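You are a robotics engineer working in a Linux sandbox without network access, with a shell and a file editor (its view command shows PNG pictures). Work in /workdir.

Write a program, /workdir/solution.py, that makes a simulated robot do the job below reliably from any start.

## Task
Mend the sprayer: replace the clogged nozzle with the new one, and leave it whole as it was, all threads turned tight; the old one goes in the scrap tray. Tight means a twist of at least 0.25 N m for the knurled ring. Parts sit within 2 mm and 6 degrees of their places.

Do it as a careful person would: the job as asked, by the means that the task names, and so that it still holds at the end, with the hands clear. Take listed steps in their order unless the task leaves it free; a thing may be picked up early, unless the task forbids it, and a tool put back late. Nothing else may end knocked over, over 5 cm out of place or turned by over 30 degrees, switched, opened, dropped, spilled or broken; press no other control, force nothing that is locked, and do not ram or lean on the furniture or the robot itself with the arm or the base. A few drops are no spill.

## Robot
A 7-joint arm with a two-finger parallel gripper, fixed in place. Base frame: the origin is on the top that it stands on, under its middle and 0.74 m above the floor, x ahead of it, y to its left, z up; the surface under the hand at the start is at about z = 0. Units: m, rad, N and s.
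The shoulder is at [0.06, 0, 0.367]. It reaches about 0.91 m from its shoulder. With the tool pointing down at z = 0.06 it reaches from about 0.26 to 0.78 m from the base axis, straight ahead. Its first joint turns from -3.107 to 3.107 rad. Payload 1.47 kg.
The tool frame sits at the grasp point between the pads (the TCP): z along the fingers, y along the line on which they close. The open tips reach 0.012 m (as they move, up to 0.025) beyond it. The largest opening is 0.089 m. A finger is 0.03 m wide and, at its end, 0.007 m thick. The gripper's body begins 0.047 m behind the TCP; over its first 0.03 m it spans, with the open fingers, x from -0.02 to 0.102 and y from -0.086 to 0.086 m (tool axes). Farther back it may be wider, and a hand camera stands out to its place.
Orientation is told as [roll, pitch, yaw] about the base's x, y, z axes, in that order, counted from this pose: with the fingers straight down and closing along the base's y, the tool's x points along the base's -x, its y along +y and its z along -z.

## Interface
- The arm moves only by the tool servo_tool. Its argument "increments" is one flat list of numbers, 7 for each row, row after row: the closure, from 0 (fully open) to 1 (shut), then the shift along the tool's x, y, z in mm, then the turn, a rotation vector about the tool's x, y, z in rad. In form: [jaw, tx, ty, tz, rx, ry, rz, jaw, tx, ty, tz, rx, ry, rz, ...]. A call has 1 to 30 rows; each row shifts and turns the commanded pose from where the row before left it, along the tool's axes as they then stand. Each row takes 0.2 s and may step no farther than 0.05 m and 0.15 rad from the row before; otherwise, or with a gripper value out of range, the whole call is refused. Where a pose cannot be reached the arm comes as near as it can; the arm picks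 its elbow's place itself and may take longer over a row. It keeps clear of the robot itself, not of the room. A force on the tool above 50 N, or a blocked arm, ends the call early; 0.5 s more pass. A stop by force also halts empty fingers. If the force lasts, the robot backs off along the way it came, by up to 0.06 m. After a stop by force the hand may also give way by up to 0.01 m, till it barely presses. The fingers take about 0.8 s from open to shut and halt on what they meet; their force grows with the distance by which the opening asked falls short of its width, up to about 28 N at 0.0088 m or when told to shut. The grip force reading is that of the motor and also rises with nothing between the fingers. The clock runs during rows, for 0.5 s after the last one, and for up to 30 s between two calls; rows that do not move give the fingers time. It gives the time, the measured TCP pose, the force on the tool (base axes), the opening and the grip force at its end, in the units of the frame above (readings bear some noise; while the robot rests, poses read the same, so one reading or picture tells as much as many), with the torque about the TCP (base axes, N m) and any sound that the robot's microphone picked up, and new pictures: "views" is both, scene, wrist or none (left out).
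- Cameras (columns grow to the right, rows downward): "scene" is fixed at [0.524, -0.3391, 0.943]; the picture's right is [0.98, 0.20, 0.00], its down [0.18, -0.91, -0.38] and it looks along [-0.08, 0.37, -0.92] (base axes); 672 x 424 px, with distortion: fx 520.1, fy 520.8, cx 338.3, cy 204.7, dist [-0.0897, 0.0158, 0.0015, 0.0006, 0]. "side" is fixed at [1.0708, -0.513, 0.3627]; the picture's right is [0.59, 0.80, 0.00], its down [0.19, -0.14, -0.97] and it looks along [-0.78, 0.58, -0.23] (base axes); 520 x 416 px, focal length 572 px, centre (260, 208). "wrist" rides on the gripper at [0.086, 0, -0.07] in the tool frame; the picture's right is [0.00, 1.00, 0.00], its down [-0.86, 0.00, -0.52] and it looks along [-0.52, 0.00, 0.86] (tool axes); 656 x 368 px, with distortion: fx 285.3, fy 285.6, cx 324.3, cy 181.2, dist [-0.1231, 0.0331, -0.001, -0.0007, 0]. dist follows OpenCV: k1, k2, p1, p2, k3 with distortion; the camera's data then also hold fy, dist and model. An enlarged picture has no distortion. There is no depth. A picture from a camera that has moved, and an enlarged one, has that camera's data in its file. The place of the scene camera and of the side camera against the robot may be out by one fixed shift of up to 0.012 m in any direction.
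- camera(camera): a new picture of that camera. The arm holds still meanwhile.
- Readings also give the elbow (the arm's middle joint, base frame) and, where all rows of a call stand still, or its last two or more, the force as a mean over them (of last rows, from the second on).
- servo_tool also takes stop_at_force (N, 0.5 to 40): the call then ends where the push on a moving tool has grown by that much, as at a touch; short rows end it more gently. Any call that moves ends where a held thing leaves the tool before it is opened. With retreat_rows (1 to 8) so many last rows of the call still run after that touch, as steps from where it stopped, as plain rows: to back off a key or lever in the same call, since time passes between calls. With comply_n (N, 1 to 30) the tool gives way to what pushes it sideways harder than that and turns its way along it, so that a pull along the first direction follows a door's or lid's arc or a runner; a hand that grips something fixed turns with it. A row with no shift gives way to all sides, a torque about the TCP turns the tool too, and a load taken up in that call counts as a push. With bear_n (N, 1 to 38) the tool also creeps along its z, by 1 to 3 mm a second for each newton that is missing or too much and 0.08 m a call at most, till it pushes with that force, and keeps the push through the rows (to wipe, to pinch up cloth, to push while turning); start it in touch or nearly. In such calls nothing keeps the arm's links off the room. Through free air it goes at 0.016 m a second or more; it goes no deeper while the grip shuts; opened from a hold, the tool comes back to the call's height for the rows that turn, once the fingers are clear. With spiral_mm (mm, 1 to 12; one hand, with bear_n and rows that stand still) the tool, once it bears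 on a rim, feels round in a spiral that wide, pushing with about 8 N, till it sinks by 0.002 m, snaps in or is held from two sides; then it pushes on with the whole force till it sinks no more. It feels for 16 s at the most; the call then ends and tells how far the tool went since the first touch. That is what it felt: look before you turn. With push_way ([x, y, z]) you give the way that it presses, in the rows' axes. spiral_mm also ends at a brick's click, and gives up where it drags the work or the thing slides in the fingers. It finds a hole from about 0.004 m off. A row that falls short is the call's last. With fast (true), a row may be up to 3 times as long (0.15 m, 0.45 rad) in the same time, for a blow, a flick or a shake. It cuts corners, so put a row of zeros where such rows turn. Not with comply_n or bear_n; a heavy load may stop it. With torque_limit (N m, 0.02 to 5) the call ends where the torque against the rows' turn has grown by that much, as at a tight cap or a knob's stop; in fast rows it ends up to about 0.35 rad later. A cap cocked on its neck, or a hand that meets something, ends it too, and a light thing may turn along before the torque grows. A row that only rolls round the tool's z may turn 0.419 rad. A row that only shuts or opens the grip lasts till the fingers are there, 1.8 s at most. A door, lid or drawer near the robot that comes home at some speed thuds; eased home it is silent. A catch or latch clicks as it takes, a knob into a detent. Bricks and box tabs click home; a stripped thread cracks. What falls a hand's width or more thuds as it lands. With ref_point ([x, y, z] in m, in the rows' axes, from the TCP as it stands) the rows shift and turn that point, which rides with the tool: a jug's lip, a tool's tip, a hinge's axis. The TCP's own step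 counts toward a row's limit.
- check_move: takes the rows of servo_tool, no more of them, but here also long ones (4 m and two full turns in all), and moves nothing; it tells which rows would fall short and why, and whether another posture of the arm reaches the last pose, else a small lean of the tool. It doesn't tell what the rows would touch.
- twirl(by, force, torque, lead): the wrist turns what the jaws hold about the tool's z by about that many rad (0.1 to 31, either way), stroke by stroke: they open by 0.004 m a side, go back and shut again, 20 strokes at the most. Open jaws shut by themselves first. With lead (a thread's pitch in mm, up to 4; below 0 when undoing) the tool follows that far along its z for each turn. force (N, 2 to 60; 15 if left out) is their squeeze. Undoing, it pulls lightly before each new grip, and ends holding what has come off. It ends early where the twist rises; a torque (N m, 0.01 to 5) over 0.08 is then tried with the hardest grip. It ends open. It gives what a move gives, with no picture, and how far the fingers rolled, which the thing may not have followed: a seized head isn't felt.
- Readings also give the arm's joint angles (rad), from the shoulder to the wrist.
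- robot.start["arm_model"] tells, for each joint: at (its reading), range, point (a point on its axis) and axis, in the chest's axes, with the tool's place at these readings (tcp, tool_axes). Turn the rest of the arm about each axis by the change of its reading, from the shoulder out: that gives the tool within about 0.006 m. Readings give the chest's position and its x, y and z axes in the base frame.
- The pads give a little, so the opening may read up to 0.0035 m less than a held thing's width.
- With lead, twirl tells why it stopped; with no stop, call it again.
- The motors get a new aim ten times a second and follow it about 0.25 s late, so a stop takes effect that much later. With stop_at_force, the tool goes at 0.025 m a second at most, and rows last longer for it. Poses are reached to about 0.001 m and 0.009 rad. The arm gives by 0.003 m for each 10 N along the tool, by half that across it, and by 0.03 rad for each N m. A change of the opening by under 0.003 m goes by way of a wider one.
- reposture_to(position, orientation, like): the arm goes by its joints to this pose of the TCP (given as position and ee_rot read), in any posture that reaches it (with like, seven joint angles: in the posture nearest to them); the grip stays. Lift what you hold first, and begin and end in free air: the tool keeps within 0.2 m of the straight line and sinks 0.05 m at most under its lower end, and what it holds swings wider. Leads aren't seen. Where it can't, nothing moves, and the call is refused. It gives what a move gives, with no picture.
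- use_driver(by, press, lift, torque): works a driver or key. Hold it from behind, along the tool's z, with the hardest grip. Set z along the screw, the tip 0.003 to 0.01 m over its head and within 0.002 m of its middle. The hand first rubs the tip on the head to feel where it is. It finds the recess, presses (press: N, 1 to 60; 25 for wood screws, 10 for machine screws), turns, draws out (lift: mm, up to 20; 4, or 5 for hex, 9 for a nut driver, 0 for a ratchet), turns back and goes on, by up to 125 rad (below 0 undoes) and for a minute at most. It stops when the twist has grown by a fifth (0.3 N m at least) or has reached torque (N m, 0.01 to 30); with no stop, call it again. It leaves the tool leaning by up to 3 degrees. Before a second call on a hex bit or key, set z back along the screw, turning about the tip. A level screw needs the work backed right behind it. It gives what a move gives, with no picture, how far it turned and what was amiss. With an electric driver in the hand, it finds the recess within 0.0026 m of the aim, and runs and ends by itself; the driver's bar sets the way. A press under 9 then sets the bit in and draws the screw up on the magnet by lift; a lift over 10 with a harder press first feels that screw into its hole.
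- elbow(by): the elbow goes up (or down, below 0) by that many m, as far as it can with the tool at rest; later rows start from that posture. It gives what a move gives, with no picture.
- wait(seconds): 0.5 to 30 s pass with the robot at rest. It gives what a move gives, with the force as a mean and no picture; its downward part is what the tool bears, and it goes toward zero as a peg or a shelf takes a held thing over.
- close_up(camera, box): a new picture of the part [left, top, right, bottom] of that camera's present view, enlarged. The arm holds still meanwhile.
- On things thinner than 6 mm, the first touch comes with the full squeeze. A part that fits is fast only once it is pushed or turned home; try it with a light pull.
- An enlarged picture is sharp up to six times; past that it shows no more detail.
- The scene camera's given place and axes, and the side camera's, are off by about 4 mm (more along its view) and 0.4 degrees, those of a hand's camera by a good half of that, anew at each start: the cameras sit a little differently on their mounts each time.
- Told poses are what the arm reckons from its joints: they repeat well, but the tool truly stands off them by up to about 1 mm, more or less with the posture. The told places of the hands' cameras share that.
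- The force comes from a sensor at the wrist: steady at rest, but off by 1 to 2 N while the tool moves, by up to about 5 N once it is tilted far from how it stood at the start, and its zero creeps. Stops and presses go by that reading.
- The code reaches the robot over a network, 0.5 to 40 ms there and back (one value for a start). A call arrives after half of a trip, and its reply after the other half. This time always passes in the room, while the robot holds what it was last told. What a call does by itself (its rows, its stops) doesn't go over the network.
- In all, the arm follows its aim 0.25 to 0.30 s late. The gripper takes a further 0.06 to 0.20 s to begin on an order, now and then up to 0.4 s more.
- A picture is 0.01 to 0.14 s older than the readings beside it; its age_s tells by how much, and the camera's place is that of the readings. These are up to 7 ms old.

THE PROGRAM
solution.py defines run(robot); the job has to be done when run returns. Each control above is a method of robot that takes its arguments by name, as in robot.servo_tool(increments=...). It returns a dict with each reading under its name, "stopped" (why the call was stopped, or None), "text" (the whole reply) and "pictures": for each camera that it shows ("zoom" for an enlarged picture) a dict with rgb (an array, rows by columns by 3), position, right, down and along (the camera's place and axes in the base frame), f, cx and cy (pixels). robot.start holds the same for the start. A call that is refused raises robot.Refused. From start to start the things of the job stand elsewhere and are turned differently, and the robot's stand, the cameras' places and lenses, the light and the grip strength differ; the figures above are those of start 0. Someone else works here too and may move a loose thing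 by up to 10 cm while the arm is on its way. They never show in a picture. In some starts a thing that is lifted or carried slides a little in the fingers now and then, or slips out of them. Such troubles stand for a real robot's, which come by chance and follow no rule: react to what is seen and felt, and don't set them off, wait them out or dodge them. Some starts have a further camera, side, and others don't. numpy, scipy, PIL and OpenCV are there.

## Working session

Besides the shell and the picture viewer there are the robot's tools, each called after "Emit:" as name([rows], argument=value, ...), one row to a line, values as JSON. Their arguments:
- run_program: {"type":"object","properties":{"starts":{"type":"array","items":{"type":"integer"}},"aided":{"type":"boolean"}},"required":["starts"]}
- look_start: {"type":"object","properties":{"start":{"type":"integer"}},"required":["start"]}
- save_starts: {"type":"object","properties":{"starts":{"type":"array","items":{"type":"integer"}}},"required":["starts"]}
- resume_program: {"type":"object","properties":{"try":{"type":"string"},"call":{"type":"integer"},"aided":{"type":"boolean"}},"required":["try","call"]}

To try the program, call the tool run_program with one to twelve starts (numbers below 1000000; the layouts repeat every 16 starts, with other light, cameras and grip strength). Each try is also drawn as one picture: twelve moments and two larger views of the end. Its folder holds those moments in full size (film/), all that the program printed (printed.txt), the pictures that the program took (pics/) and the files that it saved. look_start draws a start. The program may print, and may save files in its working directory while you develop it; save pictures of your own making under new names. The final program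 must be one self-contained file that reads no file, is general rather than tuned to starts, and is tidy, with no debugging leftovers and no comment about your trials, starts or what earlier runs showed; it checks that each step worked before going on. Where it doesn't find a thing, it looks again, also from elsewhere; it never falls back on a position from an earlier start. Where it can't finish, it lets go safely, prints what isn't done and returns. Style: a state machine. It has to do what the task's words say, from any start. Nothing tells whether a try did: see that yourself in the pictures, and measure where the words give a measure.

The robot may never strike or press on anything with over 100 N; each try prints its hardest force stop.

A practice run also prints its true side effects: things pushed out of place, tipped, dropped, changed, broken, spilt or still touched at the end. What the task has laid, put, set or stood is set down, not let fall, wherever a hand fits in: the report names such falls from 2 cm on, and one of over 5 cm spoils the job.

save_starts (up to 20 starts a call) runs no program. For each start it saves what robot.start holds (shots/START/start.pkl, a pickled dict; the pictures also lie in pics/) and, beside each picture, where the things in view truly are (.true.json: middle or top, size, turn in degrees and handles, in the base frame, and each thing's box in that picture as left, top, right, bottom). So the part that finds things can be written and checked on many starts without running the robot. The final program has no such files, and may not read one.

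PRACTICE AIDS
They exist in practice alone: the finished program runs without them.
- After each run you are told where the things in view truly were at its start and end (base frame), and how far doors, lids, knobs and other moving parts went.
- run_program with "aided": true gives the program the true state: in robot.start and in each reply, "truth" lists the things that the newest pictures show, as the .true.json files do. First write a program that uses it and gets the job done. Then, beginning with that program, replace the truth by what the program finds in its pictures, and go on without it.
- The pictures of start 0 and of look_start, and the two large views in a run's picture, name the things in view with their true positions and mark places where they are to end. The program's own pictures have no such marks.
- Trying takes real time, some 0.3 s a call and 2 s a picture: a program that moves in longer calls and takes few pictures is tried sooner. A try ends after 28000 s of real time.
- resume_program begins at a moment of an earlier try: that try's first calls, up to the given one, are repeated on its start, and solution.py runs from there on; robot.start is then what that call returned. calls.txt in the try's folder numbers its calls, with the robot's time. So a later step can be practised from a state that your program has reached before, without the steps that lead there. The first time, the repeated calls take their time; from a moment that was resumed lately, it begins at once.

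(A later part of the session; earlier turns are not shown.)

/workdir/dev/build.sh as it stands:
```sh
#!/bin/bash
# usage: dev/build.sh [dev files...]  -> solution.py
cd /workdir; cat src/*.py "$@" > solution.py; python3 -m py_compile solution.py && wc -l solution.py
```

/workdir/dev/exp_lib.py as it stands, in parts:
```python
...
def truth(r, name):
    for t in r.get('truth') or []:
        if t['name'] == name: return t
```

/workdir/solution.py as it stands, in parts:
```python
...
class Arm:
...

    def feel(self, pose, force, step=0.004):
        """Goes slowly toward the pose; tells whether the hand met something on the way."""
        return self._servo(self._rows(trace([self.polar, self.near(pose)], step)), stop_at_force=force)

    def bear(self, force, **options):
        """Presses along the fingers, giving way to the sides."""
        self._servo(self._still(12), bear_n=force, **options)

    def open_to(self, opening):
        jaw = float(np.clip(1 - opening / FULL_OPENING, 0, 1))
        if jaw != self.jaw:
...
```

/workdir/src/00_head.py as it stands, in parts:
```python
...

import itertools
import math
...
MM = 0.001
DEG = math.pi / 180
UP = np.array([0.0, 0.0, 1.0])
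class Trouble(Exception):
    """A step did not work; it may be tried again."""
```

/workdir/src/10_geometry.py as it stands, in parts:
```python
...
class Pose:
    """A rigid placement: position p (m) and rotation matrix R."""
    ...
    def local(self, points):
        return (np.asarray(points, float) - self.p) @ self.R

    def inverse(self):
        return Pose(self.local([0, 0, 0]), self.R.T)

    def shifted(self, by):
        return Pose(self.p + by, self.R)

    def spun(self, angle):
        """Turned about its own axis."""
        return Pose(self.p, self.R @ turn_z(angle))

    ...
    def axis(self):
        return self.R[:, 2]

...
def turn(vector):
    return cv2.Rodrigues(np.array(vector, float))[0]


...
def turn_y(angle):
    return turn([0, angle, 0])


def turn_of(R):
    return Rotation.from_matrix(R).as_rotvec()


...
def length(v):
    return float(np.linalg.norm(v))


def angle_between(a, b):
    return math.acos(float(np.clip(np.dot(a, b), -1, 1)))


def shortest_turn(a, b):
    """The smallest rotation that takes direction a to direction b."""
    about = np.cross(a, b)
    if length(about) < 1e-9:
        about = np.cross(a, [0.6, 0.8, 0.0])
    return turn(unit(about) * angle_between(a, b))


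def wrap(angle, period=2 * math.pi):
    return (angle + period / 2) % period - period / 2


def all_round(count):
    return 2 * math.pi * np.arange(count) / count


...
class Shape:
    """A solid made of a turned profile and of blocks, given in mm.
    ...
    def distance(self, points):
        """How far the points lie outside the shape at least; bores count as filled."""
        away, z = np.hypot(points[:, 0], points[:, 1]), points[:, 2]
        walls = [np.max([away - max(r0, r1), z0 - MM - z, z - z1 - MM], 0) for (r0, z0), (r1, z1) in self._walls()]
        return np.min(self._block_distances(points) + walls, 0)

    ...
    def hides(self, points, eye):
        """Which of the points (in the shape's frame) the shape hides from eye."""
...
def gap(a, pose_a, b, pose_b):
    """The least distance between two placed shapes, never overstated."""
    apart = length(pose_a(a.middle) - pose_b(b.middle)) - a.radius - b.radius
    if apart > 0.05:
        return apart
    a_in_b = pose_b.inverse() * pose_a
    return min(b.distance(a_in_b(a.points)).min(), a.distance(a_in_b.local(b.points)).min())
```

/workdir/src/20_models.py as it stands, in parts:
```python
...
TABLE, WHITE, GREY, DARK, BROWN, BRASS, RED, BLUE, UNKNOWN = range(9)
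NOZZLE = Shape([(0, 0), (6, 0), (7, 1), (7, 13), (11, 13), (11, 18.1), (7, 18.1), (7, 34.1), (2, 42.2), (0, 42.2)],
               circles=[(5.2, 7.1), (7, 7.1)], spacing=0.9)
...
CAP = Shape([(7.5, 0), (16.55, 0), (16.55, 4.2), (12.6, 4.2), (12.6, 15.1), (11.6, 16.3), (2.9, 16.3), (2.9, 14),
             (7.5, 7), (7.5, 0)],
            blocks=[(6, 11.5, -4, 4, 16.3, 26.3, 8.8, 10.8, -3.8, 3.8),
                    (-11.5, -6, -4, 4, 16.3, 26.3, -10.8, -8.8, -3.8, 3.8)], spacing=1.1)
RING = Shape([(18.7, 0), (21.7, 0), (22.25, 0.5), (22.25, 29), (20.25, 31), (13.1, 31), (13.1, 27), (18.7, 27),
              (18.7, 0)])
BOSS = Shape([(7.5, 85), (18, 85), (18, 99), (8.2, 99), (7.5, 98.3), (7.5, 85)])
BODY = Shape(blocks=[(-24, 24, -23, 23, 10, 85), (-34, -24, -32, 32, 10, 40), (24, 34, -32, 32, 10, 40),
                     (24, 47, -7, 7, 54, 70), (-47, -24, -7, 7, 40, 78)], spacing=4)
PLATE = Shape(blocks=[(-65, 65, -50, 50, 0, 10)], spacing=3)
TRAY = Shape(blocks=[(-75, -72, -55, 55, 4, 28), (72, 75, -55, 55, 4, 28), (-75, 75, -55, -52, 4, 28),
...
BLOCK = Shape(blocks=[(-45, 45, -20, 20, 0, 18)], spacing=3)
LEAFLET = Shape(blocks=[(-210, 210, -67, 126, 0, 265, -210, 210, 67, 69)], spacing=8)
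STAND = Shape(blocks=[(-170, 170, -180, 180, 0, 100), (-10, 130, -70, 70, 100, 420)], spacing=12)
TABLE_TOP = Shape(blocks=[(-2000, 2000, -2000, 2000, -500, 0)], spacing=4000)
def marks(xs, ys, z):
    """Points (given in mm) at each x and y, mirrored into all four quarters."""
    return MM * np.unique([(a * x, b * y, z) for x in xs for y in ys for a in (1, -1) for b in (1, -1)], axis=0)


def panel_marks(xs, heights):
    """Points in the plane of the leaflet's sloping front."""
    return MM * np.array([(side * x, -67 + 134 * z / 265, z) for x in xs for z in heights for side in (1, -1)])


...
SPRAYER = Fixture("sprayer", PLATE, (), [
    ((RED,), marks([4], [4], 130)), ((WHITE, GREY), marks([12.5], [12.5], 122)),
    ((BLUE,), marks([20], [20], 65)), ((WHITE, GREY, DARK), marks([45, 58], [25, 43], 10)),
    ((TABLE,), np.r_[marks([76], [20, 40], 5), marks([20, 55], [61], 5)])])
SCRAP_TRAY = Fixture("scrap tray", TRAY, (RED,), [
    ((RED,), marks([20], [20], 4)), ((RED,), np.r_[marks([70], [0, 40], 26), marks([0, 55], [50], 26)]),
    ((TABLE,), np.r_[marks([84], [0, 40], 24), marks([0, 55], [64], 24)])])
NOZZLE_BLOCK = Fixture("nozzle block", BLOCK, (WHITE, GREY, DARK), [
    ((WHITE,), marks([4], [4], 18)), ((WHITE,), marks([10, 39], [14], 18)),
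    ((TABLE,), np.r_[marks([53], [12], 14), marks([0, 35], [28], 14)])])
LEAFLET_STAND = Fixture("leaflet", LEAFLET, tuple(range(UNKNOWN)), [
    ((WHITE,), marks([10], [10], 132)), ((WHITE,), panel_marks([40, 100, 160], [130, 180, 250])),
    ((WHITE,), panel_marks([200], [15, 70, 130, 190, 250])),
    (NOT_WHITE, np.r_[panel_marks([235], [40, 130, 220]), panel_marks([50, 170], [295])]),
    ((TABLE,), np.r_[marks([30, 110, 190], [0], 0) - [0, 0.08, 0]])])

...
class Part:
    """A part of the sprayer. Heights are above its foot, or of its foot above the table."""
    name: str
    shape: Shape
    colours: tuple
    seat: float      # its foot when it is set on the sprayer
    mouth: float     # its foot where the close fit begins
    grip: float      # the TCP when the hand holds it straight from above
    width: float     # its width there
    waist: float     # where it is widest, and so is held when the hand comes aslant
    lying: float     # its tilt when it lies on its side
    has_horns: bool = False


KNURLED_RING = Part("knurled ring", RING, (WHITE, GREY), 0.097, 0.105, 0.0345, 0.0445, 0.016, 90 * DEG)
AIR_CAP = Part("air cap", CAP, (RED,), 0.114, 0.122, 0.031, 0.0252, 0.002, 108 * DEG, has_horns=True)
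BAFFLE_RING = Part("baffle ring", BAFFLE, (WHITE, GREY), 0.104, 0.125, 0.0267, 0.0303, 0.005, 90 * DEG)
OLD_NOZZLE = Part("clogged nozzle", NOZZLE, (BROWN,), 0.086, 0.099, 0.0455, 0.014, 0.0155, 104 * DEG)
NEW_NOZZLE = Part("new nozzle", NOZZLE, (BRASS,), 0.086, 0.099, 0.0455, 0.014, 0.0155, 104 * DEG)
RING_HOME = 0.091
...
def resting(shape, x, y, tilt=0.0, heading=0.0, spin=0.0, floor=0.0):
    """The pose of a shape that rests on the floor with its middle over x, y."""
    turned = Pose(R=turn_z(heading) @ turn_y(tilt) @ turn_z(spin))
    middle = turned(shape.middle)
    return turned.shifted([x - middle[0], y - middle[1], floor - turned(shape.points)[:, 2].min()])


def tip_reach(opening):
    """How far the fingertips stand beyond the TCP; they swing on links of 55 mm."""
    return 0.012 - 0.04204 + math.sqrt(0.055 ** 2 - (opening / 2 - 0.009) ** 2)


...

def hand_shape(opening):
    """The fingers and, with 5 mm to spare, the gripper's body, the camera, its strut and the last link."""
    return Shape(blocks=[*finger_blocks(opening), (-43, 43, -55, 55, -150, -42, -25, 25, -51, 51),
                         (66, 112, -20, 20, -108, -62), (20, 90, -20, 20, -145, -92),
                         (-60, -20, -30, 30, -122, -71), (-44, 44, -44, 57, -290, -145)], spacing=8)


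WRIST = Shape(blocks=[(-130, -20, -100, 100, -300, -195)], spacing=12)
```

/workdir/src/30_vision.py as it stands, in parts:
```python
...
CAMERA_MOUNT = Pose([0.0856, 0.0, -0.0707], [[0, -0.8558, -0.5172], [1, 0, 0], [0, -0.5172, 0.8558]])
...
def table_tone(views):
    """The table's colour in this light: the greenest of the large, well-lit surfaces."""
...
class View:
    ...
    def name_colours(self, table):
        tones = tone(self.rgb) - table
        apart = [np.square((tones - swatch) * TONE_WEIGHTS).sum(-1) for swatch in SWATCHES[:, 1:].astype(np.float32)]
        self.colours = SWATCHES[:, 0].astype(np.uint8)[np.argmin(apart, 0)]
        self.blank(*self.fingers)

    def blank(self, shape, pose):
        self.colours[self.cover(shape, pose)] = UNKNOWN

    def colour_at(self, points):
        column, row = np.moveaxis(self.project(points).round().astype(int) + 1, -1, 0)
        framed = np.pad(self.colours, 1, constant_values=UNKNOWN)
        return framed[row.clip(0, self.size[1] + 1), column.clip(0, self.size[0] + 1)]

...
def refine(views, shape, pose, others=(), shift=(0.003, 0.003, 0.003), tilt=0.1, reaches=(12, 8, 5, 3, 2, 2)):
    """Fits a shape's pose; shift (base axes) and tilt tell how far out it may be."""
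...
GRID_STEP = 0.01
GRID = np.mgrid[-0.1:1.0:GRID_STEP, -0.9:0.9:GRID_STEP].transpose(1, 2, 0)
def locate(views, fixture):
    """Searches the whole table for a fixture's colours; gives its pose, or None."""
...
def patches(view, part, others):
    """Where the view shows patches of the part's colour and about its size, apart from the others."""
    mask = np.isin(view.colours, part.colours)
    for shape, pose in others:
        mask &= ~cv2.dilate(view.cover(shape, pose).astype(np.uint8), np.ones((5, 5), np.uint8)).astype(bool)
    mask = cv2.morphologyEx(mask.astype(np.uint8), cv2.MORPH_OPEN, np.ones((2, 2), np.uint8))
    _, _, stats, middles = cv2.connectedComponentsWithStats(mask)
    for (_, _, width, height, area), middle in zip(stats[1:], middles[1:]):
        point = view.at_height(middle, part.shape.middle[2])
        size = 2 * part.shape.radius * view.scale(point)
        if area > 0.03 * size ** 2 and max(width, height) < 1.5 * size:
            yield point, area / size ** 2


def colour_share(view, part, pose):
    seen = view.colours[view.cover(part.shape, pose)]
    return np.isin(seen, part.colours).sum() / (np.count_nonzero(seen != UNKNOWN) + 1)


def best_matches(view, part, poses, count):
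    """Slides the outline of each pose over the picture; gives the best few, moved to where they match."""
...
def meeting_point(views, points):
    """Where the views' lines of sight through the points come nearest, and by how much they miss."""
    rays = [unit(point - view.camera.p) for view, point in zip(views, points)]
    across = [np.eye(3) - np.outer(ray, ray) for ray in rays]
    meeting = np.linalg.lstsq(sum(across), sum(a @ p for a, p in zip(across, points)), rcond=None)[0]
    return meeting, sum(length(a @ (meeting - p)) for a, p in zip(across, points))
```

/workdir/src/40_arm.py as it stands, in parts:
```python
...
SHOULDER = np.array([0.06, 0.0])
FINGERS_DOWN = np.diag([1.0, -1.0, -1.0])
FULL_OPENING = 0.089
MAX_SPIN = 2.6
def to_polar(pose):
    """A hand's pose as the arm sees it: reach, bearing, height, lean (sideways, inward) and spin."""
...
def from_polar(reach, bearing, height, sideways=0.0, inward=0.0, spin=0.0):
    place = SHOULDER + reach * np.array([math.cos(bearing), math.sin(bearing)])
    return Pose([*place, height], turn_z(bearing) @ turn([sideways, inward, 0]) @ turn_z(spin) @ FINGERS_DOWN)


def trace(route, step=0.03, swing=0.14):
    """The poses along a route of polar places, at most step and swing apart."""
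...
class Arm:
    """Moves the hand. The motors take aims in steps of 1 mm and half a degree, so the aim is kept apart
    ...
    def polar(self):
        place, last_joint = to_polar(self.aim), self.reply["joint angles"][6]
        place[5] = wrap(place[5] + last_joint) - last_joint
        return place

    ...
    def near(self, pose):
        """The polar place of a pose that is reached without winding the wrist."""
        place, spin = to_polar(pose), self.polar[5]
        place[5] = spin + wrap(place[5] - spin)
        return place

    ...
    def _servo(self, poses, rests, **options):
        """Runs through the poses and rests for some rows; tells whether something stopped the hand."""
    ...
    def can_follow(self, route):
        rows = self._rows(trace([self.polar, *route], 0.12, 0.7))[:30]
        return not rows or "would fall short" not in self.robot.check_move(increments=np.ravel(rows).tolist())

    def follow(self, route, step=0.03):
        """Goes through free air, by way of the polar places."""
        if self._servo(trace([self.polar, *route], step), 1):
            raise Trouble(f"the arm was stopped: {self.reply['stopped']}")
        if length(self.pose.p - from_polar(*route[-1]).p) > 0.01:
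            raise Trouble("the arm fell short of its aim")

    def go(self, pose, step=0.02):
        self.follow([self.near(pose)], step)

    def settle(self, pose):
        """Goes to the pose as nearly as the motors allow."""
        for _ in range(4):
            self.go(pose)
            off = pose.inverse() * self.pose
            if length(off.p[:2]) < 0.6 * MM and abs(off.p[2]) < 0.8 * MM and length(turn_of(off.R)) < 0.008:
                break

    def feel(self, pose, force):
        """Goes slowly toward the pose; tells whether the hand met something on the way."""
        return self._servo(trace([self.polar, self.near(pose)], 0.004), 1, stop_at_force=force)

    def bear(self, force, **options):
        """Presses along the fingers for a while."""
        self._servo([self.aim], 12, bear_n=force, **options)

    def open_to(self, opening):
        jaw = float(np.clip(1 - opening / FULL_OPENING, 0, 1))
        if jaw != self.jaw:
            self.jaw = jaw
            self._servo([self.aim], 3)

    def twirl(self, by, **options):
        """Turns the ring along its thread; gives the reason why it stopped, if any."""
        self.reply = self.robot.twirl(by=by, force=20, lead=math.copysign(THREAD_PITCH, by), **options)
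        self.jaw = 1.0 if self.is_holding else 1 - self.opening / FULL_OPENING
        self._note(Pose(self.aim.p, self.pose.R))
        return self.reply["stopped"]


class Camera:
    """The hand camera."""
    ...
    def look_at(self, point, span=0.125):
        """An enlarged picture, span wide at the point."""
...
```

```bash
cd /workdir && python3 - <<'E'
s=open('src/20_models.py').read()
s=s.replace("LEAFLET = Shape(blocks=[(-210, 210, -67, 126, 0, 265, -210, 210, 67, 69)], spacing=8)","LEAFLET = Shape(blocks=[(-211, 211, -76, 118, 0, 265, -211, 211, 76, 78)], spacing=8)")
s=s.replace("(-170, 170, -180, 180, 0, 100)","(-150, 138, -140, 240, 0, 105)")
s=s.replace("-67 + 134 * z / 265","-76 + 152 * z / 265").replace("np.r_[marks([30, 110, 190], [0], 0) - [0, 0.08, 0]]","marks([30, 110, 190], [0], 0) - [0, 0.088, 0]")
s=s.replace("(-65, 65, -50, 50, 0, 10)","(-64.7, 64.7, -49.6, 49.6, 0, 10)")
s=s.replace("0.097, 0.105,","0.097, 0.106,").replace("0.114, 0.122,","0.114, 0.123,").replace("0.104, 0.125,","0.104, 0.123,").replace("0.086, 0.099,","0.086, 0.0975,")
s=s.replace("# its foot where the close fit begins","# its foot once the sprayer has caught it")
s=s.replace("def hand_shape(","@functools.lru_cache\ndef hand_shape(")
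open('src/20_models.py','w').write(s)
s=open('src/00_head.py').read()
s=s.replace("import itertools","import functools\nimport itertools")
open('src/00_head.py','w').write(s)
s=open('src/30_vision.py').read()
s=s.replace("cv2.MORPH_OPEN, np.ones((2, 2), np.uint8)","cv2.MORPH_OPEN, np.ones((3, 3), np.uint8)")
open('src/30_vision.py','w').write(s)
E
cat > src/50_bench.py <<'E'


# ---------------------------------------------------------------- planning

FINGER_ROOM = 0.012
STAND_OFF = 0.06
OUTWARD_LEAN, INWARD_LEAN = 60 * DEG, 45 * DEG
# Where a slanting hand may take a part on its pads: (from their middle, from their tips), best first.
PAD_PLACES = MM * np.array([(0, 8), (0, 5), (-5, 5), (5, 5), (-7, 5), (7, 5), (-9, 4), (9, 4)])


@dataclass
class Hold:
    """A part between the fingers: its pose in the hand's frame, and how wide it is there."""
    part: Part
    pose: Pose
    width: float
    is_straight: bool


def lean_of(hand):
    return angle_between(hand.axis, -UP)


def is_comfortable(hand):
    """A hand may lean far only in the arm's own plane, and never winds its wrist to the stop."""
    sideways, inward, spin = to_polar(hand)[3:]
    if lean_of(hand) < 31 * DEG:
        return abs(spin) < MAX_SPIN
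    return abs(sideways) < 22 * DEG and abs(spin) < 30 * DEG and -OUTWARD_LEAN - DEG < inward < INWARD_LEAN + 2 * DEG


def lowest_tip(hand, opening):
    corners = [(x, y, tip_reach(opening)) for x in (-0.015, 0.015) for y in (-opening / 2 - 0.007, opening / 2 + 0.007)]
    return hand(corners)[:, 2].min()


def slanting_grips(part, pose):
    """Hand poses that take the part by its waist from all sides, each with its angle to the part's axis."""
    width = 2 * part.shape.high[0]
    floor = pose(part.shape.points)[:, 2].min()
    upward = pose.R.T @ UP
    level = pose.spun(math.atan2(upward[1], upward[0]))
    for side in map(level.spun, all_round(24)):
        if abs(side.R[2, 1]) > math.sin(31 * DEG):
            continue
        for pitch in np.arange(-60, 61, 15) * DEG:
            slant = wrap(math.atan2(side.R[2, 0], side.R[2, 2]) + pitch)
            waist = side * Pose(part.waist * UP, turn_y(slant) @ FINGERS_DOWN)
            hands = (waist * Pose([-x, 0, depth - tip_reach(width)]) for x, depth in PAD_PLACES)
            hand = next((hand for hand in hands if lowest_tip(hand, width) > floor + 1.5 * MM), None)
            if hand:
                yield hand, slant


def grips(part, pose):
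    """Ways to take a part, as (cost, hand, hold). The nearer to upright it can be set down, the cheaper."""
    if pose.tilt < 25 * DEG:
        for angle in all_round(24):
            hand = pose.spun(angle) * Pose(part.grip * UP, FINGERS_DOWN)
            yield 0.0, hand, Hold(part, hand.inverse() * pose, part.width, True)
    for hand, slant in slanting_grips(part, pose):
        cost = 1 + 0.5 * lean_of(hand)
        if part is not OLD_NOZZLE:
            stands_up = -OUTWARD_LEAN < slant < INWARD_LEAN + 8 * DEG
            lies_down = abs(abs(slant) - part.lying) < INWARD_LEAN + 5 * DEG
            cost += 0.6 * abs(slant) + 0.2 * (slant < 0) + (0 if stands_up else 2 if lies_down else 4)
        yield cost, hand, Hold(part, hand.inverse() * pose, 2 * part.shape.high[0], False)


def placings(hold, spot):
    """Ways to set a held part down at a spot, as (cost, hand). Upright is cheapest, except for scrap."""
    part, bearing = hold.part, math.atan2(*(spot[:2] - SHOULDER)[::-1])
    jaws = hold.pose.R[1]
    for tilt, count in ((0, 24), (8 * DEG, 2), (part.lying, 2), (math.pi, 24)):
        for heading, side in itertools.product(bearing + all_round(count), (1, -1)):
            spin = side * math.pi / 2 - math.atan2(jaws[1], jaws[0])
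            hand = resting(part.shape, *spot[:2], tilt, heading, spin, spot[2]) * hold.pose.inverse()
            hand = hand.shifted(UP * max(0, spot[2] + 2 * MM - lowest_tip(hand, hold.width)))
            yield lean_of(hand) + (0 if part is OLD_NOZZLE else 3 * tilt), hand


class Bench:
    """What stands where, and where there is room."""

    def __init__(self):
        self.poses = {}
        self.room = self.rim = None

    def map_table(self, views):
        cells = np.dstack([GRID, 0 * GRID[..., 0]])
        bare = np.any([view.colour_at(cells) == TABLE for view in views], 0)
        labels = cv2.connectedComponents(bare.astype(np.uint8), connectivity=4)[1]
        bare = labels == np.bincount(labels[bare]).argmax()
        self.room = GRID_STEP * cv2.distanceTransform(bare.astype(np.uint8), cv2.DIST_L2, 5)
        self.rim = ConvexHull(GRID[bare]).equations

    def is_on_table(self, point):
        return (self.rim @ [*point[:2], 1]).max() < 0

    def seat(self, part):
        return self.poses[SPRAYER].shifted(part.seat * UP)

    def solids(self, but=None):
        solids = [(thing.shape, pose) for thing, pose in self.poses.items() if thing is not but]
        return [*solids, (BODY, self.poses[SPRAYER]), (BOSS, self.poses[SPRAYER]), (STAND, Pose())]

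    def floor_at(self, point, but):
        """The height of whatever is topmost at a place."""
        heights = np.arange(0.5, 150) * MM
        line = np.c_[np.tile(point[:2], (len(heights), 1)), heights]
        filled = np.any([shape.distance(pose.local(line)) < 0 for shape, pose in self.solids(but)], 0)
        return (heights[filled] + 0.5 * MM).max(initial=0.0)

    def gaps(self, hand, opening, hold=None, but=None):
        """The distance from the hand, with what it holds, to each thing; the table's comes last."""
        moving = [(hand_shape(round(opening, 3)), hand), (WRIST, from_polar(*to_polar(hand)[:5]))]
        if hold:
            moving.append((hold.part.shape, hand * hold.pose))
        return np.array([min(gap(*mover, *solid) for mover in moving)
                         for solid in [*self.solids(but), (TABLE_TOP, Pose())]])

    def route(self, start, end, opening, hold):
        """Up, across at the lowest safe height, and down; as polar places."""
        def least(hand):
            return self.gaps(hand, opening, hold).min()

        wanted = min(0.02, least(from_polar(*start)), least(from_polar(*end))) - MM
        for height in max(start[2], end[2]) + np.arange(0, 0.36, 0.025):
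            across = [np.r_[place[:2], height, place[3:]] for place in (start, end)]
            if all(least(hand) > wanted for hand in trace(across, 0.02)):
                return [*across, end]
        raise Trouble("there is no free way for the hand")

    def with_room(self, options, spin, but=None):
        """Of (cost, hand, opening, extra), those that fit, as (hand, opening, extra); tight ones cost more."""
        waiting = [(cost + 0.05 * abs(to_polar(hand)[5] - spin), k, False, hand, opening, extra)
                   for k, (cost, hand, opening, extra) in enumerate(options) if is_comfortable(hand)]
        heapq.heapify(waiting)
        while waiting:
            cost, k, is_checked, hand, opening, extra = heapq.heappop(waiting)
            if is_checked:
                yield hand, opening, extra
                continue
            gaps = np.min([self.gaps(hand.shifted(-back * hand.axis), opening, but=but)
                           for back in (0, STAND_OFF / 2, STAND_OFF)], 0)
            if gaps.min() > MM:
                heapq.heappush(waiting, (cost + 60 * (0.012 - gaps[:-1]).clip(0).sum(), k, True, hand, opening, extra))

    def viewpoints(self, point):
        """Hand poses, as (cost, hand), from which the camera sees a point close by."""
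        reach, bearing = to_polar(Pose(point, FINGERS_DOWN))[:2]
        screens = [(BODY, self.poses[SPRAYER]), (LEAFLET, self.poses[LEAFLET_STAND]), (STAND, Pose())]
        around = point + marks([12], [12], 8)
        for rise, spin in itertools.product((0.085, 0.13, 0.2), np.linspace(-2.5, 2.5, 17)):
            hand = from_polar(np.clip(reach, 0.225, 0.68), bearing, point[2] + rise, spin=spin)
            eye = hand(CAMERA_MOUNT.p)
            hidden = np.any([shape.hides(pose.local(around), pose.local(eye)) for shape, pose in screens], 0)
            yield 10 * rise + 2 * hidden.mean(), hand

    def free_spot(self, for_turning):
        """A bare spot near the sprayer; for turning a part over, one with room for a hand that leans far."""
        spots = np.c_[GRID[::2, ::2].reshape(-1, 2), np.zeros(self.room[::2, ::2].size)]
        room = np.min([self.room[::2, ::2].ravel(),
                       *(shape.distance(pose.local(spots + 0.01 * UP)) for shape, pose in self.solids())], 0)
        reach = np.linalg.norm(spots[:, :2] - SHOULDER, axis=1)
        cost = np.linalg.norm(spots - self.poses[SPRAYER].p, axis=1) + 4 * (0.085 - room).clip(0)
        usable = (room > 0.035) & (reach > (0.46 if for_turning else 0.27)) & (reach < 0.58)
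        for spot in spots[usable][np.argsort(cost[usable])]:
            place = to_polar(Pose(spot, FINGERS_DOWN))[:2]
            if not for_turning or all(self.gaps(from_polar(*place, 0.03, 0, lean), 0.06)[:-1].min() > 0.02
                                      for lean in (-OUTWARD_LEAN, 0, INWARD_LEAN)):
                return spot
        raise Trouble("there is no room on the table")


class Mover:
    """Takes the hand from place to place, clear of everything on the bench."""

    def __init__(self, arm, bench):
        self.arm, self.bench, self.hold = arm, bench, None

    def _route(self, hand, opening):
        return self.bench.route(self.arm.polar, to_polar(hand), opening, self.hold)

    def travel(self, hand, opening=FULL_OPENING):
        if not self.hold:
            self.arm.open_to(min(opening, self.arm.opening), unless_within=0.004)
        self.arm.follow(self._route(hand, self.hold.width if self.hold else opening))
        if not self.hold:
            self.arm.open_to(opening, unless_within=0.004)

    def travel_to_best(self, options, back, but=None):
        """Chooses among (cost, hand, opening, extra) and goes to back(hand); gives the hand and the extra."""
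        for hand, opening, extra in itertools.islice(self.bench.with_room(options, self.arm.polar[5], but), 40):
            if self.arm.can_follow([*self._route(back(hand), opening), to_polar(hand)]):
                self.travel(back(hand), opening)
                return hand, extra
        raise Trouble("the hand cannot get there")

    def back_off(self):
        self.arm.go(behind(self.arm.aim))

    def let_go(self):
        """Takes the load off the part, opens a little and backs off; gives the part's pose."""
        self.arm.unload()
        pose = self.arm.pose * self.hold.pose
        self.arm.open_to(self.hold.width + FINGER_ROOM)
        self.bench.poses[self.hold.part], self.hold = pose, None
        self.back_off()


def behind(hand):
    return hand.shifted(-STAND_OFF * hand.axis)


def above(hand):
    return hand.shifted(STAND_OFF * UP)
E
cat > src/60_scout.py <<'E'


# ---------------------------------------------------------------- finding things

SURE, LIKELY = 0.5, 0.33
LOOK_OPENING = 0.06
SURVEY_BEARINGS = np.array([0.9, 0.45, 0, -0.45, -0.9])


def upright(pose):
    return Pose(pose.p, shortest_turn(pose.axis, UP) @ pose.R)


def resting_poses(part, point, floor):
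    """The ways in which a part can come to rest at a place."""
    spins = all_round(4) / 2 if part.has_horns else [0]
    rests = [(0, 0), (math.pi, 0), *((part.lying, heading) for heading in all_round(36))]
    return [resting(part.shape, *point[:2], tilt, heading, spin, floor) for tilt, heading in rests for spin in spins]


def middle_of(part, pose):
    return pose(part.shape.middle)


def recognise(view, part, expected, guesses, others):
    """The part's pose in one view, or None. It is tried where expected first, then each guess anywhere."""
    def judged(pose):
        pose, support = refine([view], part.shape, pose, others, shift=[0.004] * 3, tilt=0.15)
        if part.has_horns and support > LIKELY / 2:
            pose, support = max((refine([view], part.shape, pose.spun(angle), others, reaches=(8, 4, 2))
                                 for angle in wrap(all_round(12) / 2, math.pi)), key=lambda fitted: fitted[1])
        return support * min(1, colour_share(view, part, pose) / 0.15), pose

    found = [judged(expected)]
    if found[0][0] < SURE:
        found += map(judged, best_matches(view, part, [expected, *guesses], 8))
    score, pose = max(found, key=lambda judgement: judgement[0])
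    return pose if score > LIKELY else None


class Scout:
    """Finds things with the hand camera and notes them on the bench."""

    def __init__(self, camera, mover):
        self.camera, self.mover, self.arm, self.bench = camera, mover, mover.arm, mover.bench

    def survey(self, reach=0.40, shift=0.0):
        """Pictures of the whole table, from high above it."""
        self.arm.follow([np.r_[self.arm.polar[:2], 0.42, self.arm.polar[3:]]])
        self.arm.open_to(FULL_OPENING)
        views = []
        for bearing in SURVEY_BEARINGS * math.copysign(1, self.arm.polar[1]) + shift:
            self.arm.follow([np.array([reach, bearing, 0.40, 0, -0.5, 0])])
            views.append(self.camera.look())
        return views

    def note_fixtures(self, views, fixtures):
        """The leaflet comes first, since its pictures would pass for the things themselves."""
        for view in views:
            view.camera = view.tool * self.camera.mount
            view.name_colours(self.camera.table)
        for fixture in (LEAFLET_STAND, *fixtures):
            pose = locate(views, fixture) or self.bench.poses.get(fixture)
            if pose:
                self.bench.poses[fixture] = pose
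            elif fixture is not NOZZLE_BLOCK:
                raise Trouble(f"the {fixture.name} is not to be seen")
            if fixture is LEAFLET_STAND:
                for view in views:
                    view.blank(LEAFLET, pose)

    def calibrate(self):
        """Looks at the sprayer from all sides, to learn its exact place and how the camera is mounted."""
        guess = self.bench.poses[SPRAYER]
        place = to_polar(Pose(guess.p, FINGERS_DOWN))[:2]
        views = []
        for height, spin in ((0.3, 0), (0.2, 1.3), (0.2, 2.5), (0.165, 0.6), (0.2, 0), (0.2, -1.3), (0.2, -2.5),
                             (0.165, -1.9)):
            self.mover.travel(from_polar(*place, height, spin=spin))
            views.append(self.camera.look_at(guess.p + 0.06 * UP, 0.32) if height > 0.25 else
                         self.camera.look_at(guess.p + 0.115 * UP))

        def mount(n):
            return CAMERA_MOUNT * Pose(n[:3], turn(n[3:6]))

        def model(n):
            for view in views:
                view.camera = view.tool * mount(n)
            sprayer = guess.shifted([*n[6:8], 0]).spun(n[8])
            return [(PLATE, sprayer), (RING, sprayer.shifted(RING_HOME * UP)),
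                    (CAP, sprayer.shifted([*n[9:11], AIR_CAP.seat]).spun(n[11]))]

        spread = [0.003] * 3 + [0.005] * 3 + [0.004, 0.004, 0.05, 0.0005, 0.0005, 0.05]
        numbers, support = fit(views, model, spread, [(BODY, guess)], (32, 24, 20, 16, 12, 8, 5, 3, 2, 2))
        if support < 0.25:
            raise Trouble("the sprayer does not look as expected")
        self.camera.mount = mount(numbers)
        for thing, (_, pose) in zip((SPRAYER, KNURLED_RING, AIR_CAP), model(numbers)):
            self.bench.poses[thing] = pose

    def sightings(self, views, part):
        """Places on the table where the views show the part's colour, the largest patch first."""
        alike = [(thing.shape, pose) for thing, pose in self.bench.poses.items()
                 if thing is not part and set(thing.colours) & set(part.colours)]
        alike += [(shape, self.bench.poses[SPRAYER]) for shape in (BODY, BOSS)]
        found = sorted((patch for view in views for patch in patches(view, part, alike)), key=lambda patch: -patch[1])
        return [point for point, _ in found if self.bench.is_on_table(point)]

    def leads(self, part, last):
        """Places at which to look for a part that is no longer where it was, from near to far."""
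        reach, bearing = to_polar(Pose(last, FINGERS_DOWN))[:2]
        self.mover.travel(from_polar(np.clip(reach - 0.03, 0.3, 0.55), bearing, 0.32, inward=-0.4))
        yield from sorted(self.sightings([self.camera.look()], part), key=lambda point: length(point - last))[:4]
        sprayer = self.bench.poses[SPRAYER]
        yield sprayer.p + 0.125 * UP
        views = self.survey()
        self.note_fixtures(views, (SCRAP_TRAY, NOZZLE_BLOCK))
        yield from self.sightings(views, part)[:12]
        yield from sprayer(np.r_[marks([0], [45], 25), marks([52], [32], 25)])
        yield from self.bench.poses[SCRAP_TRAY](marks([35], [22], 15))

    def _close_view(self, part, point, other=None):
        """A close picture of a point, from another side than the other picture."""
        options = [(cost, hand, LOOK_OPENING, None) for cost, hand in self.bench.viewpoints(point)
                   if other is None or 1.1 < abs(wrap(hand.yaw - other.tool.yaw)) < 2.3]
        self.mover.travel_to_best(options, lambda hand: hand, but=part)
        return self.camera.look_at(point)

    def _measure_at(self, part, expected):
        """The part's pose from two close pictures that agree, or None if it is not there."""
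        others = self.bench.solids(part)
        views, poses = [], []
        for _ in range(5):
            point = middle_of(part, expected)
            views = [*views[-1:], self._close_view(part, point, *views[-1:])]
            guesses = resting_poses(part, point, self.bench.floor_at(point, part))
            expected = recognise(views[-1], part, expected, guesses, others)
            if expected is None:
                return None
            poses = [*poses[-1:], expected]
            meeting, miss = meeting_point(views, [middle_of(part, pose) for pose in poses])
            if len(views) == 2 and miss < 0.003:
                pose, support = max((refine(views, part.shape, pose.shifted(meeting - middle_of(part, pose)), others)
                                     for pose in poses), key=lambda fitted: fitted[1])
                if support > LIKELY and pose.tilt < 3 * DEG:
                    return refine(views, part.shape, upright(pose), others, tilt=0)[0]
                if support > LIKELY:
                    return pose
        return None

    def measure(self, part):
        """Finds the part, where it was or else by a search, and notes its exact pose."""
        was = self.bench.poses[part]
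        pose, tried = self._measure_at(part, was), []
        leads = self.leads(part, middle_of(part, was))
        while pose is None:
            point = next(leads, None)
            if point is None:
                raise Trouble(f"the {part.name} is not to be found")
            if all(length(point - other) > 0.025 for other in tried) and length(point[:2] - SHOULDER) < 0.76:
                tried.append(point)
                pose = self._measure_at(part, Pose(point - part.shape.middle))
        if part.has_horns and pose.R[:, 0] @ was.R[:, 0] < 0:
            pose = pose.spun(math.pi)
        self.bench.poses[part] = pose
        return pose

    def between_fingers(self, hold):
        """How the part really lies in the hand's frame, or None if it is not seen there."""
        part, hand = hold.part, self.arm.pose
        expected = hand * hold.pose
        middle = middle_of(part, hold.pose)
        guesses = [hand * Pose(middle, turn_y(pitch)) * Pose(-middle) * hold.pose
                   for pitch in np.arange(-30, 31, 7.5) * DEG]
        view = self.camera.look_at(middle_of(part, expected), 0.11)
        pose = recognise(view, part, expected, guesses, self.bench.solids(part))
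        return pose and hand.inverse() * pose

    def follow_tray(self):
        """Hovers by the tray until two pictures agree on its place."""
        for _ in range(5):
            was = self.bench.poses[SCRAP_TRAY]
            reach, bearing = to_polar(Pose(was.p, FINGERS_DOWN))[:2]
            self.mover.travel(from_polar(min(reach, 0.64), bearing, 0.2, spin=1.2))
            view = self.camera.look()
            view.blank(LEAFLET, self.bench.poses[LEAFLET_STAND])
            if self.mover.hold:
                view.blank(self.mover.hold.part.shape, self.arm.pose * self.mover.hold.pose)
            self.bench.poses[SCRAP_TRAY] = locate([view], SCRAP_TRAY) or was
            if self.bench.poses[SCRAP_TRAY] is not was and length(self.bench.poses[SCRAP_TRAY].p - was.p) < 0.008:
                return self.bench.poses[SCRAP_TRAY]
        raise Trouble("the scrap tray is not to be seen")
E
cat > src/70_job.py <<'E'


# ---------------------------------------------------------------- the job

ASIDE, IN_TRAY, ON_SPRAYER = "set aside", "put in the scrap tray", "fitted"
MOVES = [(KNURLED_RING, ASIDE), (AIR_CAP, ASIDE), (BAFFLE_RING, ASIDE), (OLD_NOZZLE, IN_TRAY),
         (NEW_NOZZLE, ON_SPRAYER), (BAFFLE_RING, ON_SPRAYER), (AIR_CAP, ON_SPRAYER), (KNURLED_RING, ON_SPRAYER)]
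TIGHT = 0.4
CAP_TOLERANCE = 3 * DEG
MAX_GRIPS, MAX_TIGHTENINGS, MAX_TROUBLES = 10, 8, 14


class GiveUp(Exception):
    """The job cannot be finished."""


class Job:
    """The state machine; each state does one step and returns the next state.

    survey > calibrate > for each move: (look > grip > [unscrew] > lift > carry > fit or put_down > look)
    > tighten > check_top > [turn_cap > tighten] > check_scrap > finish. Trouble leads through recover.
    """

    def __init__(self, robot):
        self.robot = robot
        self.arm, self.bench = Arm(robot), Bench()
        self.camera, self.mover = Camera(robot, self.arm), Mover(self.arm, self.bench)
        self.scout = Scout(self.camera, self.mover)
        self.moves = list(MOVES)
        self.views = []
        self.resume = self.survey
        self.target = self.cap_home = None
        self.cap_lead = 0.0
        self.is_tight = False
        self.grips = self.tightenings = self.troubles = 0

    @property
    def part(self):
        return self.moves[0][0]

    @property
    def goal(self):
        return self.moves[0][1]

    def run(self):
        state = self.survey
        while state:
            try:
                state = state()
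            except (Trouble, self.robot.Refused) as trouble:
                print(f"Trouble in {state.__name__}: {trouble}.")
                self.troubles += 1
                state = self.recover if self.troubles <= MAX_TROUBLES else self.abandon("too much went wrong")
            except GiveUp as reason:
                state = self.abandon(reason)

    def survey(self):
        again = len(self.views) // len(SURVEY_BEARINGS)
        if again > 3:
            raise GiveUp("the things for the job were not all found")
        self.views += self.scout.survey((0.40, 0.32, 0.48, 0.36)[again], (0, 0.22, -0.22, 0.11)[again])
        self.camera.table = table_tone(self.views)
        self.scout.note_fixtures(self.views, (SPRAYER, SCRAP_TRAY, NOZZLE_BLOCK))
        self.bench.map_table(self.views)
        for part in (OLD_NOZZLE, BAFFLE_RING, AIR_CAP, KNURLED_RING):
            self.bench.poses[part] = self.bench.seat(part)
        sightings = self.scout.sightings(self.views, NEW_NOZZLE)
        if not sightings:
            raise Trouble("the new nozzle is not to be seen")
        self.bench.poses[NEW_NOZZLE] = resting(NOZZLE, *sightings[0][:2])
        return self.calibrate

    def calibrate(self):
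        self.scout.calibrate()
        self.scout.note_fixtures(self.views, (SCRAP_TRAY, NOZZLE_BLOCK))
        for part in (OLD_NOZZLE, BAFFLE_RING):
            self.bench.poses[part] = self.bench.seat(part)
        self.cap_home = self.bench.poses[AIR_CAP].yaw
        self.resume = self.look
        return self.look

    def look(self):
        """Measures the part of the present move, and goes on to the next move once it is at its goal."""
        if not self.is_at_goal(self.part, self.goal, self.scout.measure(self.part)):
            return self.grip
        self.moves.pop(0)
        self.grips = 0
        self.resume = self.look if self.moves else self.tighten
        return self.resume

    def is_at_goal(self, part, goal, pose):
        if goal == ASIDE:
            return length((middle_of(part, pose) - self.bench.seat(part).p)[:2]) > 0.08
        if goal == IN_TRAY:
            inside = self.bench.poses[SCRAP_TRAY].local(middle_of(part, pose))
            return (abs(inside) < [0.07, 0.05, 0.03]).all()
        off = pose.p - self.bench.seat(part).p
        slack = 3 * MM if part is KNURLED_RING else 1.5 * MM
        return length(off[:2]) < 1.5 * MM and abs(off[2]) < slack and pose.tilt < 4 * DEG

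    def reach_round(self, part, options):
        """Brings the open fingers round the part by the best of the grips, and sees that it is still there."""
        hand, hold = self.mover.travel_to_best(
            [(cost, hand, hold.width + FINGER_ROOM, hold) for cost, hand, hold in options], behind, but=part)
        if self.arm.feel(hand, 8):
            raise Trouble(f"something is in the way of the {part.name}")
        self.arm.settle(hand)
        hold.pose = self.arm.pose.inverse() * self.bench.poses[part]
        seen = self.scout.between_fingers(hold)
        if seen is None or length(middle_of(part, seen) - middle_of(part, hold.pose)) > 4 * MM:
            raise Trouble(f"the {part.name} has moved")
        return hold

    def close_on(self, hold):
        self.arm.open_to(0)
        if not self.arm.is_holding or abs(self.arm.opening - hold.width) > 4 * MM:
            raise Trouble(f"the fingers missed the {hold.part.name}")
        hold.pose.p[1] -= middle_of(hold.part, hold.pose)[1]

    def grip(self):
        self.grips += 1
        if self.grips > MAX_GRIPS:
            raise GiveUp(f"the {self.part.name} would not be {self.goal}")
        pose = self.bench.poses[self.part]
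        hold = self.reach_round(self.part, grips(self.part, pose))
        self.close_on(hold)
        if self.part is KNURLED_RING and length(pose.p - self.bench.seat(self.part).p) < 0.008 and pose.p[2] < 0.1:
            self.unscrew()
        self.mover.hold = hold
        return self.lift

    def unscrew(self):
        for _ in range(6):
            self.arm.twirl(-31)
            if self.arm.is_holding:
                self.arm.open_to(0)
                return
        raise Trouble("the knurled ring does not come off")

    def lift(self):
        was = self.bench.poses.pop(self.part)
        if self.arm.feel(above(self.arm.aim), 12):
            self.mover.let_go()
            raise Trouble(f"the {self.part.name} is caught")
        return self.carry

    def carry(self):
        """Takes the part over its goal, or over a free spot if it must be gripped afresh first."""
        hold, is_fitted = self.mover.hold, self.goal == ON_SPRAYER and self.mover.hold.is_straight
        if is_fitted:
            options = self.seatings(hold)
        elif self.goal == IN_TRAY:
            tray = self.scout.follow_tray()
            options = [(cost + 3 * length(spot[:2] - SHOULDER), hand) for spot in tray(marks([0, 25], [0], 4))
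                       for cost, hand in placings(hold, spot)]
        else:
            options = placings(hold, self.bench.free_spot(for_turning=lean_of(hold.pose.inverse()) > 31 * DEG))
        self.target, _ = self.mover.travel_to_best(
            [(cost, hand, hold.width + FINGER_ROOM, None) for cost, hand in options], above)
        if self.has_slid(hold):
            hold.is_straight = False
            return self.carry
        return self.fit if is_fitted else self.put_down

    def seatings(self, hold):
        seat = self.bench.seat(hold.part)
        angles = wrap(self.cap_home - seat.yaw) + all_round(2) if hold.part.has_horns else all_round(24)
        return [(2 * k * hold.part.has_horns, seat.spun(angle) * hold.pose.inverse()) for k, angle in enumerate(angles)]

    def has_slid(self, hold):
        seen = self.scout.between_fingers(hold)
        if seen is None:
            return hold.is_straight
        moved = length(middle_of(hold.part, seen) - middle_of(hold.part, hold.pose))
        turned = length(turn_of(hold.pose.R.T @ seen.R)[:3 if hold.part.has_horns else 2])
        if moved < 2 * MM and turned < 4 * DEG:
            return False
        hold.pose = seen
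        return True

    def fit(self):
        part, seated = self.part, self.target

        def foot():
            return (self.arm.pose * self.mover.hold.pose).p[2]

        at_mouth = seated.shifted((part.mouth - part.seat + 4 * MM) * UP)
        if not self.arm.feel(at_mouth, 5):
            self.arm.settle(at_mouth)
            self.arm.feel(seated.shifted(-2 * MM * UP), 4, 0.002)
        if foot() > part.seat + 1.5 * MM:
            self.arm.bear(6, comply_n=1)
        if foot() > part.mouth:
            self.arm.bear(8, spiral_mm=3)
        if foot() > part.mouth:
            raise Trouble(f"the {part.name} does not go on")
        self.mover.let_go()
        return self.look

    def put_down(self):
        if self.arm.feel(self.target.shifted(0.01 * UP), 5):
            raise Trouble("something is in the way")
        self.arm.feel(self.target.shifted(-0.008 * UP), 2.5, 0.0012)
        self.mover.let_go()
        return self.look

    def straight_grips(self, part, pose):
        return [option for option in grips(part, pose) if option[2].is_straight]

    def reach_round_ring(self):
        on_axis = self.bench.poses[SPRAYER].shifted(self.bench.poses[KNURLED_RING].p[2] * UP)
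        self.reach_round(KNURLED_RING, self.straight_grips(KNURLED_RING, on_axis))

    def leave_ring(self):
        self.bench.poses[KNURLED_RING].p[2] = self.arm.pose.p[2] - KNURLED_RING.grip
        self.arm.open_to(LOOK_OPENING)
        self.mover.back_off()

    def tighten(self):
        self.resume = self.check_top
        self.tightenings += 1
        self.reach_round_ring()
        for _ in range(5):
            reason = self.arm.twirl(31, torque=TIGHT)
            if reason:
                self.is_tight = "torque asked" in reason
                break
        self.leave_ring()
        return self.check_top

    def check_top(self):
        """The ring must be tight and right down, and must not have dragged the cap round."""
        is_down = self.scout.measure(KNURLED_RING).p[2] < RING_HOME + 1.5 * MM
        cap_error = wrap(self.scout.measure(AIR_CAP).yaw - self.cap_home, math.pi)
        if self.is_tight and is_down and abs(cap_error) < CAP_TOLERANCE:
            self.resume = self.check_scrap
            return self.check_scrap
        if self.tightenings >= MAX_TIGHTENINGS:
            raise GiveUp("the ring would not tighten with the cap straight")
        if not self.is_tight:
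            return self.tighten
        self.is_tight = False
        if not is_down:
            self.moves = [(KNURLED_RING, ASIDE), (AIR_CAP, ON_SPRAYER), (KNURLED_RING, ON_SPRAYER)]
            self.resume = self.look
            return self.look
        self.cap_lead = float(np.clip(self.cap_lead - cap_error, -15 * DEG, 15 * DEG)) * (self.tightenings > 1)
        return self.turn_cap

    def turn_cap(self):
        """Slackens the ring and turns the cap back, a little further by what tightening will drag it."""
        self.reach_round_ring()
        self.arm.twirl(-1.5)
        self.leave_ring()
        pose = self.scout.measure(AIR_CAP)
        angle = wrap(self.cap_home + self.cap_lead - pose.yaw, math.pi)
        options = [(cost, hand, hold) for cost, hand, hold in self.straight_grips(AIR_CAP, pose.shifted(4.5 * MM * UP))
                   if is_comfortable(hand.spun(-angle))]
        hold = self.reach_round(AIR_CAP, options)
        self.close_on(hold)
        self.mover.hold = hold
        self.arm.go(self.arm.aim.spun(-angle))
        self.mover.let_go()
        return self.tighten

    def check_scrap(self):
        self.scout.follow_tray()
        if self.is_at_goal(OLD_NOZZLE, IN_TRAY, self.scout.measure(OLD_NOZZLE)):
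            return self.finish
        self.moves = [(OLD_NOZZLE, IN_TRAY)]
        self.resume = self.look
        return self.grip

    def finish(self):
        self.arm.go(Pose([*self.arm.aim.p[:2], 0.3], self.arm.aim.R))
        print("The sprayer is mended.")

    def recover(self):
        hold = self.mover.hold
        if hold and self.arm.is_holding and self.moves:
            hold.is_straight = False
            self.arm.go(above(self.arm.aim))
            return self.carry
        if hold:
            self.bench.poses[hold.part] = self.last_seen(hold)
            self.mover.hold = None
        if self.arm.jaw == 1:
            self.arm.open_to(self.arm.opening + FINGER_ROOM)
        if self.arm.aim.p[2] < 0.25:
            self.mover.back_off()
        return self.resume

    def last_seen(self, hold):
        point = self.arm.pose.p
        return resting(hold.part.shape, *point[:2], floor=self.bench.floor_at(point, hold.part))

    def abandon(self, reason):
        print(f"Giving up: {reason}.")


def run(robot):
    Job(robot).run()
E
python3 - <<'E'
s=open('/workdir/src/40_arm.py').read()
s=s.replace('''    def feel(self, pose, force):
        """Goes slowly toward the pose; tells whether the hand met something on the way."""
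        return self._servo(trace([self.polar, self.near(pose)], 0.004), 1, stop_at_force=force)
''','''    def feel(self, pose, force, step=0.004):
        """Goes slowly toward the pose; tells whether the hand met something on the way."""
        return self._servo(trace([self.polar, self.near(pose)], step), 1, stop_at_force=force)

    def unload(self):
        """Rises by as much as the arm has given under its push."""
        push = self.reply["contact_force"][2]
        if push > 2:
            self.go(self.aim.shifted(min(push, 12) * 0.25 * MM * UP))
''')
s=s.replace('''    def open_to(self, opening):
        jaw = float(np.clip(1 - opening / FULL_OPENING, 0, 1))
        if jaw != self.jaw:''','''    def open_to(self, opening, unless_within=0.0):
        jaw = float(np.clip(1 - opening / FULL_OPENING, 0, 1))
        if abs(jaw - self.jaw) * FULL_OPENING > unless_within:''')
open('/workdir/src/40_arm.py','w').write(s)
s=open('/workdir/src/00_head.py').read()
s=s.replace("import itertools","import heapq\nimport itertools")
open('/workdir/src/00_head.py','w').write(s)
E
cat > dev/watch.py <<'E'


def _tr(robot, name):
    t = robot.truth.get(name) or {}
    return t.get('centre'), t.get('yaw'), t.get('tilt')
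def _wrap_states(robot):
    for name in 'survey calibrate look grip lift carry fit put_down tighten check_top turn_cap check_scrap finish recover unscrew'.split():
        def deco(f, name=name):
            @functools.wraps(f)
            def g(self):
                robot.tag = name + ' ' + (self.part.name if self.moves else ''); t0 = time.process_time()
                print('==', robot.tag, self.moves[0][1] if self.moves else '', 'call', robot.k)
                try: return f(self)
                except Exception as e:
                    print('! #%d %s: %r' % (robot.k, robot.tag, e)); raise
            return g
        if hasattr(Job, name): setattr(Job, name, deco(getattr(Job, name)))
    m0 = Scout.measure
    def measure(self, part):
        p = m0(self, part); c, yaw, tilt = _tr(robot, part.name)
        err = ((middle_of(part, p) - c) * 1000).round(1) if c else None
        print('   measured', part.name, (p.p * 1000).round(1), 'tilt %.1f yaw %.1f' % (p.tilt / DEG, p.yaw / DEG), 'err', err, 'true', yaw, tilt)
        if not os.path.exists('mount.pkl'): pickle.dump((self.camera.mount.p, self.camera.mount.R, self.camera.table), open('mount.pkl', 'wb'))
        return p
    Scout.measure = measure
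    b0 = Scout.between_fingers
    def between(self, hold):
        p = b0(self, hold); c, yaw, tilt = _tr(robot, hold.part.name)
        if p is None: print('! #%d not seen between fingers' % robot.k); return p
        m = middle_of(hold.part, hold.pose)
        print('   in hand: expected', (m * 1000).round(1), 'seen off', ((middle_of(hold.part, p) - m) * 1000).round(1), (turn_of(p.R @ hold.pose.R.T) / DEG).round(1), 'true off', ((self.arm.pose.local(c) - m) * 1000).round(1) if c else None)
        return p
    Scout.between_fingers = between
    global recognise
    r0 = recognise
    def recognise(view, part, expected, guesses, others):
        t0 = time.process_time(); p = r0(view, part, expected, guesses, others)
        print('   recognise', part.name, p and 'sup %.2f col %.2f tilt %.0f' % (refine([view], part.shape, p, others, reaches=(2,))[1], colour_share(view, part, p), p.tilt / DEG), '%.1fs' % (time.process_time() - t0))
        return p
import os
@logged
def run(robot):
    _wrap_states(robot)
    job = Job(robot); job.run()
    print('! end: moves left', len(job.moves), 'tight', job.is_tight, 'tightenings', job.tightenings, 'troubles', job.troubles, 'pics', robot.n)
E
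dev/build.sh dev/rec.py dev/watch.py; python3 dev/t_cal.py runs/011_start* | grep leaflet
```

```text
1561 solution.py
       leaflet [ 6.7 -0.4] 0.6 scrap t [ 3.2 -0.3] 0.7 nozzle  [2.  0.1] -1.0
       leaflet [ 9.4 -1.4] -0.7 scrap t [ 3.5 -1.5] -1.0 nozzle  [4.9 0.9] -1.0
       leaflet [-2.5 -1.4] -1.2 scrap t [-0.3  0. ] 1.1 nozzle  [ 0.2 -0.9] -0.1
       leaflet [-2.  -0.2] -0.2 scrap t [-0.8 -0.5] 0.1 nozzle  [ 1.4 -0.9] 0.4
       leaflet [-1.9 -0.7] 0.5 scrap t [ 0.7 -0.7] 0.3 nozzle  [ 0.2 -1.2] 0.0
       leaflet [-0.8 -0.1] -0.4 scrap t [-0.3 -1.7] -0.2 nozzle  [ 1.2 -1.4] -0.0
       leaflet [10.6 -0.8] 0.5 scrap t [ 2.2 -0. ] -0.3 nozzle  [1.4 0.7] -0.2
       leaflet [ 2.7 -0.5] -0.5 scrap t [-0.3 -0. ] -0.4 nozzle  [ 0.4 -0.1] 0.1
```

Emit:
run_program(starts=[0], aided=true)

```text
start 0: the program ran to its end; ended at 617 s after 290 calls; force stops 0; side effects: none; picture: runs/013_start0/film.png
truly, at the start (base frame, m): new nozzle middle [0.487, -0.02, 0.021], turned -143.0 degrees; air cap middle [0.325, 0.025, 0.127], turned 0.0 degrees; knurled ring middle [0.325, 0.025, 0.106], turned 0.0 degrees; scrap tray top [0.605, -0.015, 0.004], turned 0.0 degrees
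truly, at the end (base frame, m): new nozzle middle [0.325, 0.025, 0.107], turned -128.0 degrees; air cap middle [0.325, 0.025, 0.127], turned -1.0 degrees; knurled ring middle [0.325, 0.025, 0.106], turned 153.0 degrees; clogged nozzle middle [0.581, -0.014, 0.025], turned -151.0 degrees; scrap tray top [0.605, -0.015, 0.004], turned 0.0 degrees; scrap tray middle [0.605, -0.015, 0.014], turned 0.0 degrees; nozzle block middle [0.47, 0.08, 0.009], turned 0.0 degrees; leaflet middle [0.365, 0.285, 0.133], turned -6.0 degrees
! end: moves left 0 tight True tightenings 1 troubles 0 pics 70
```

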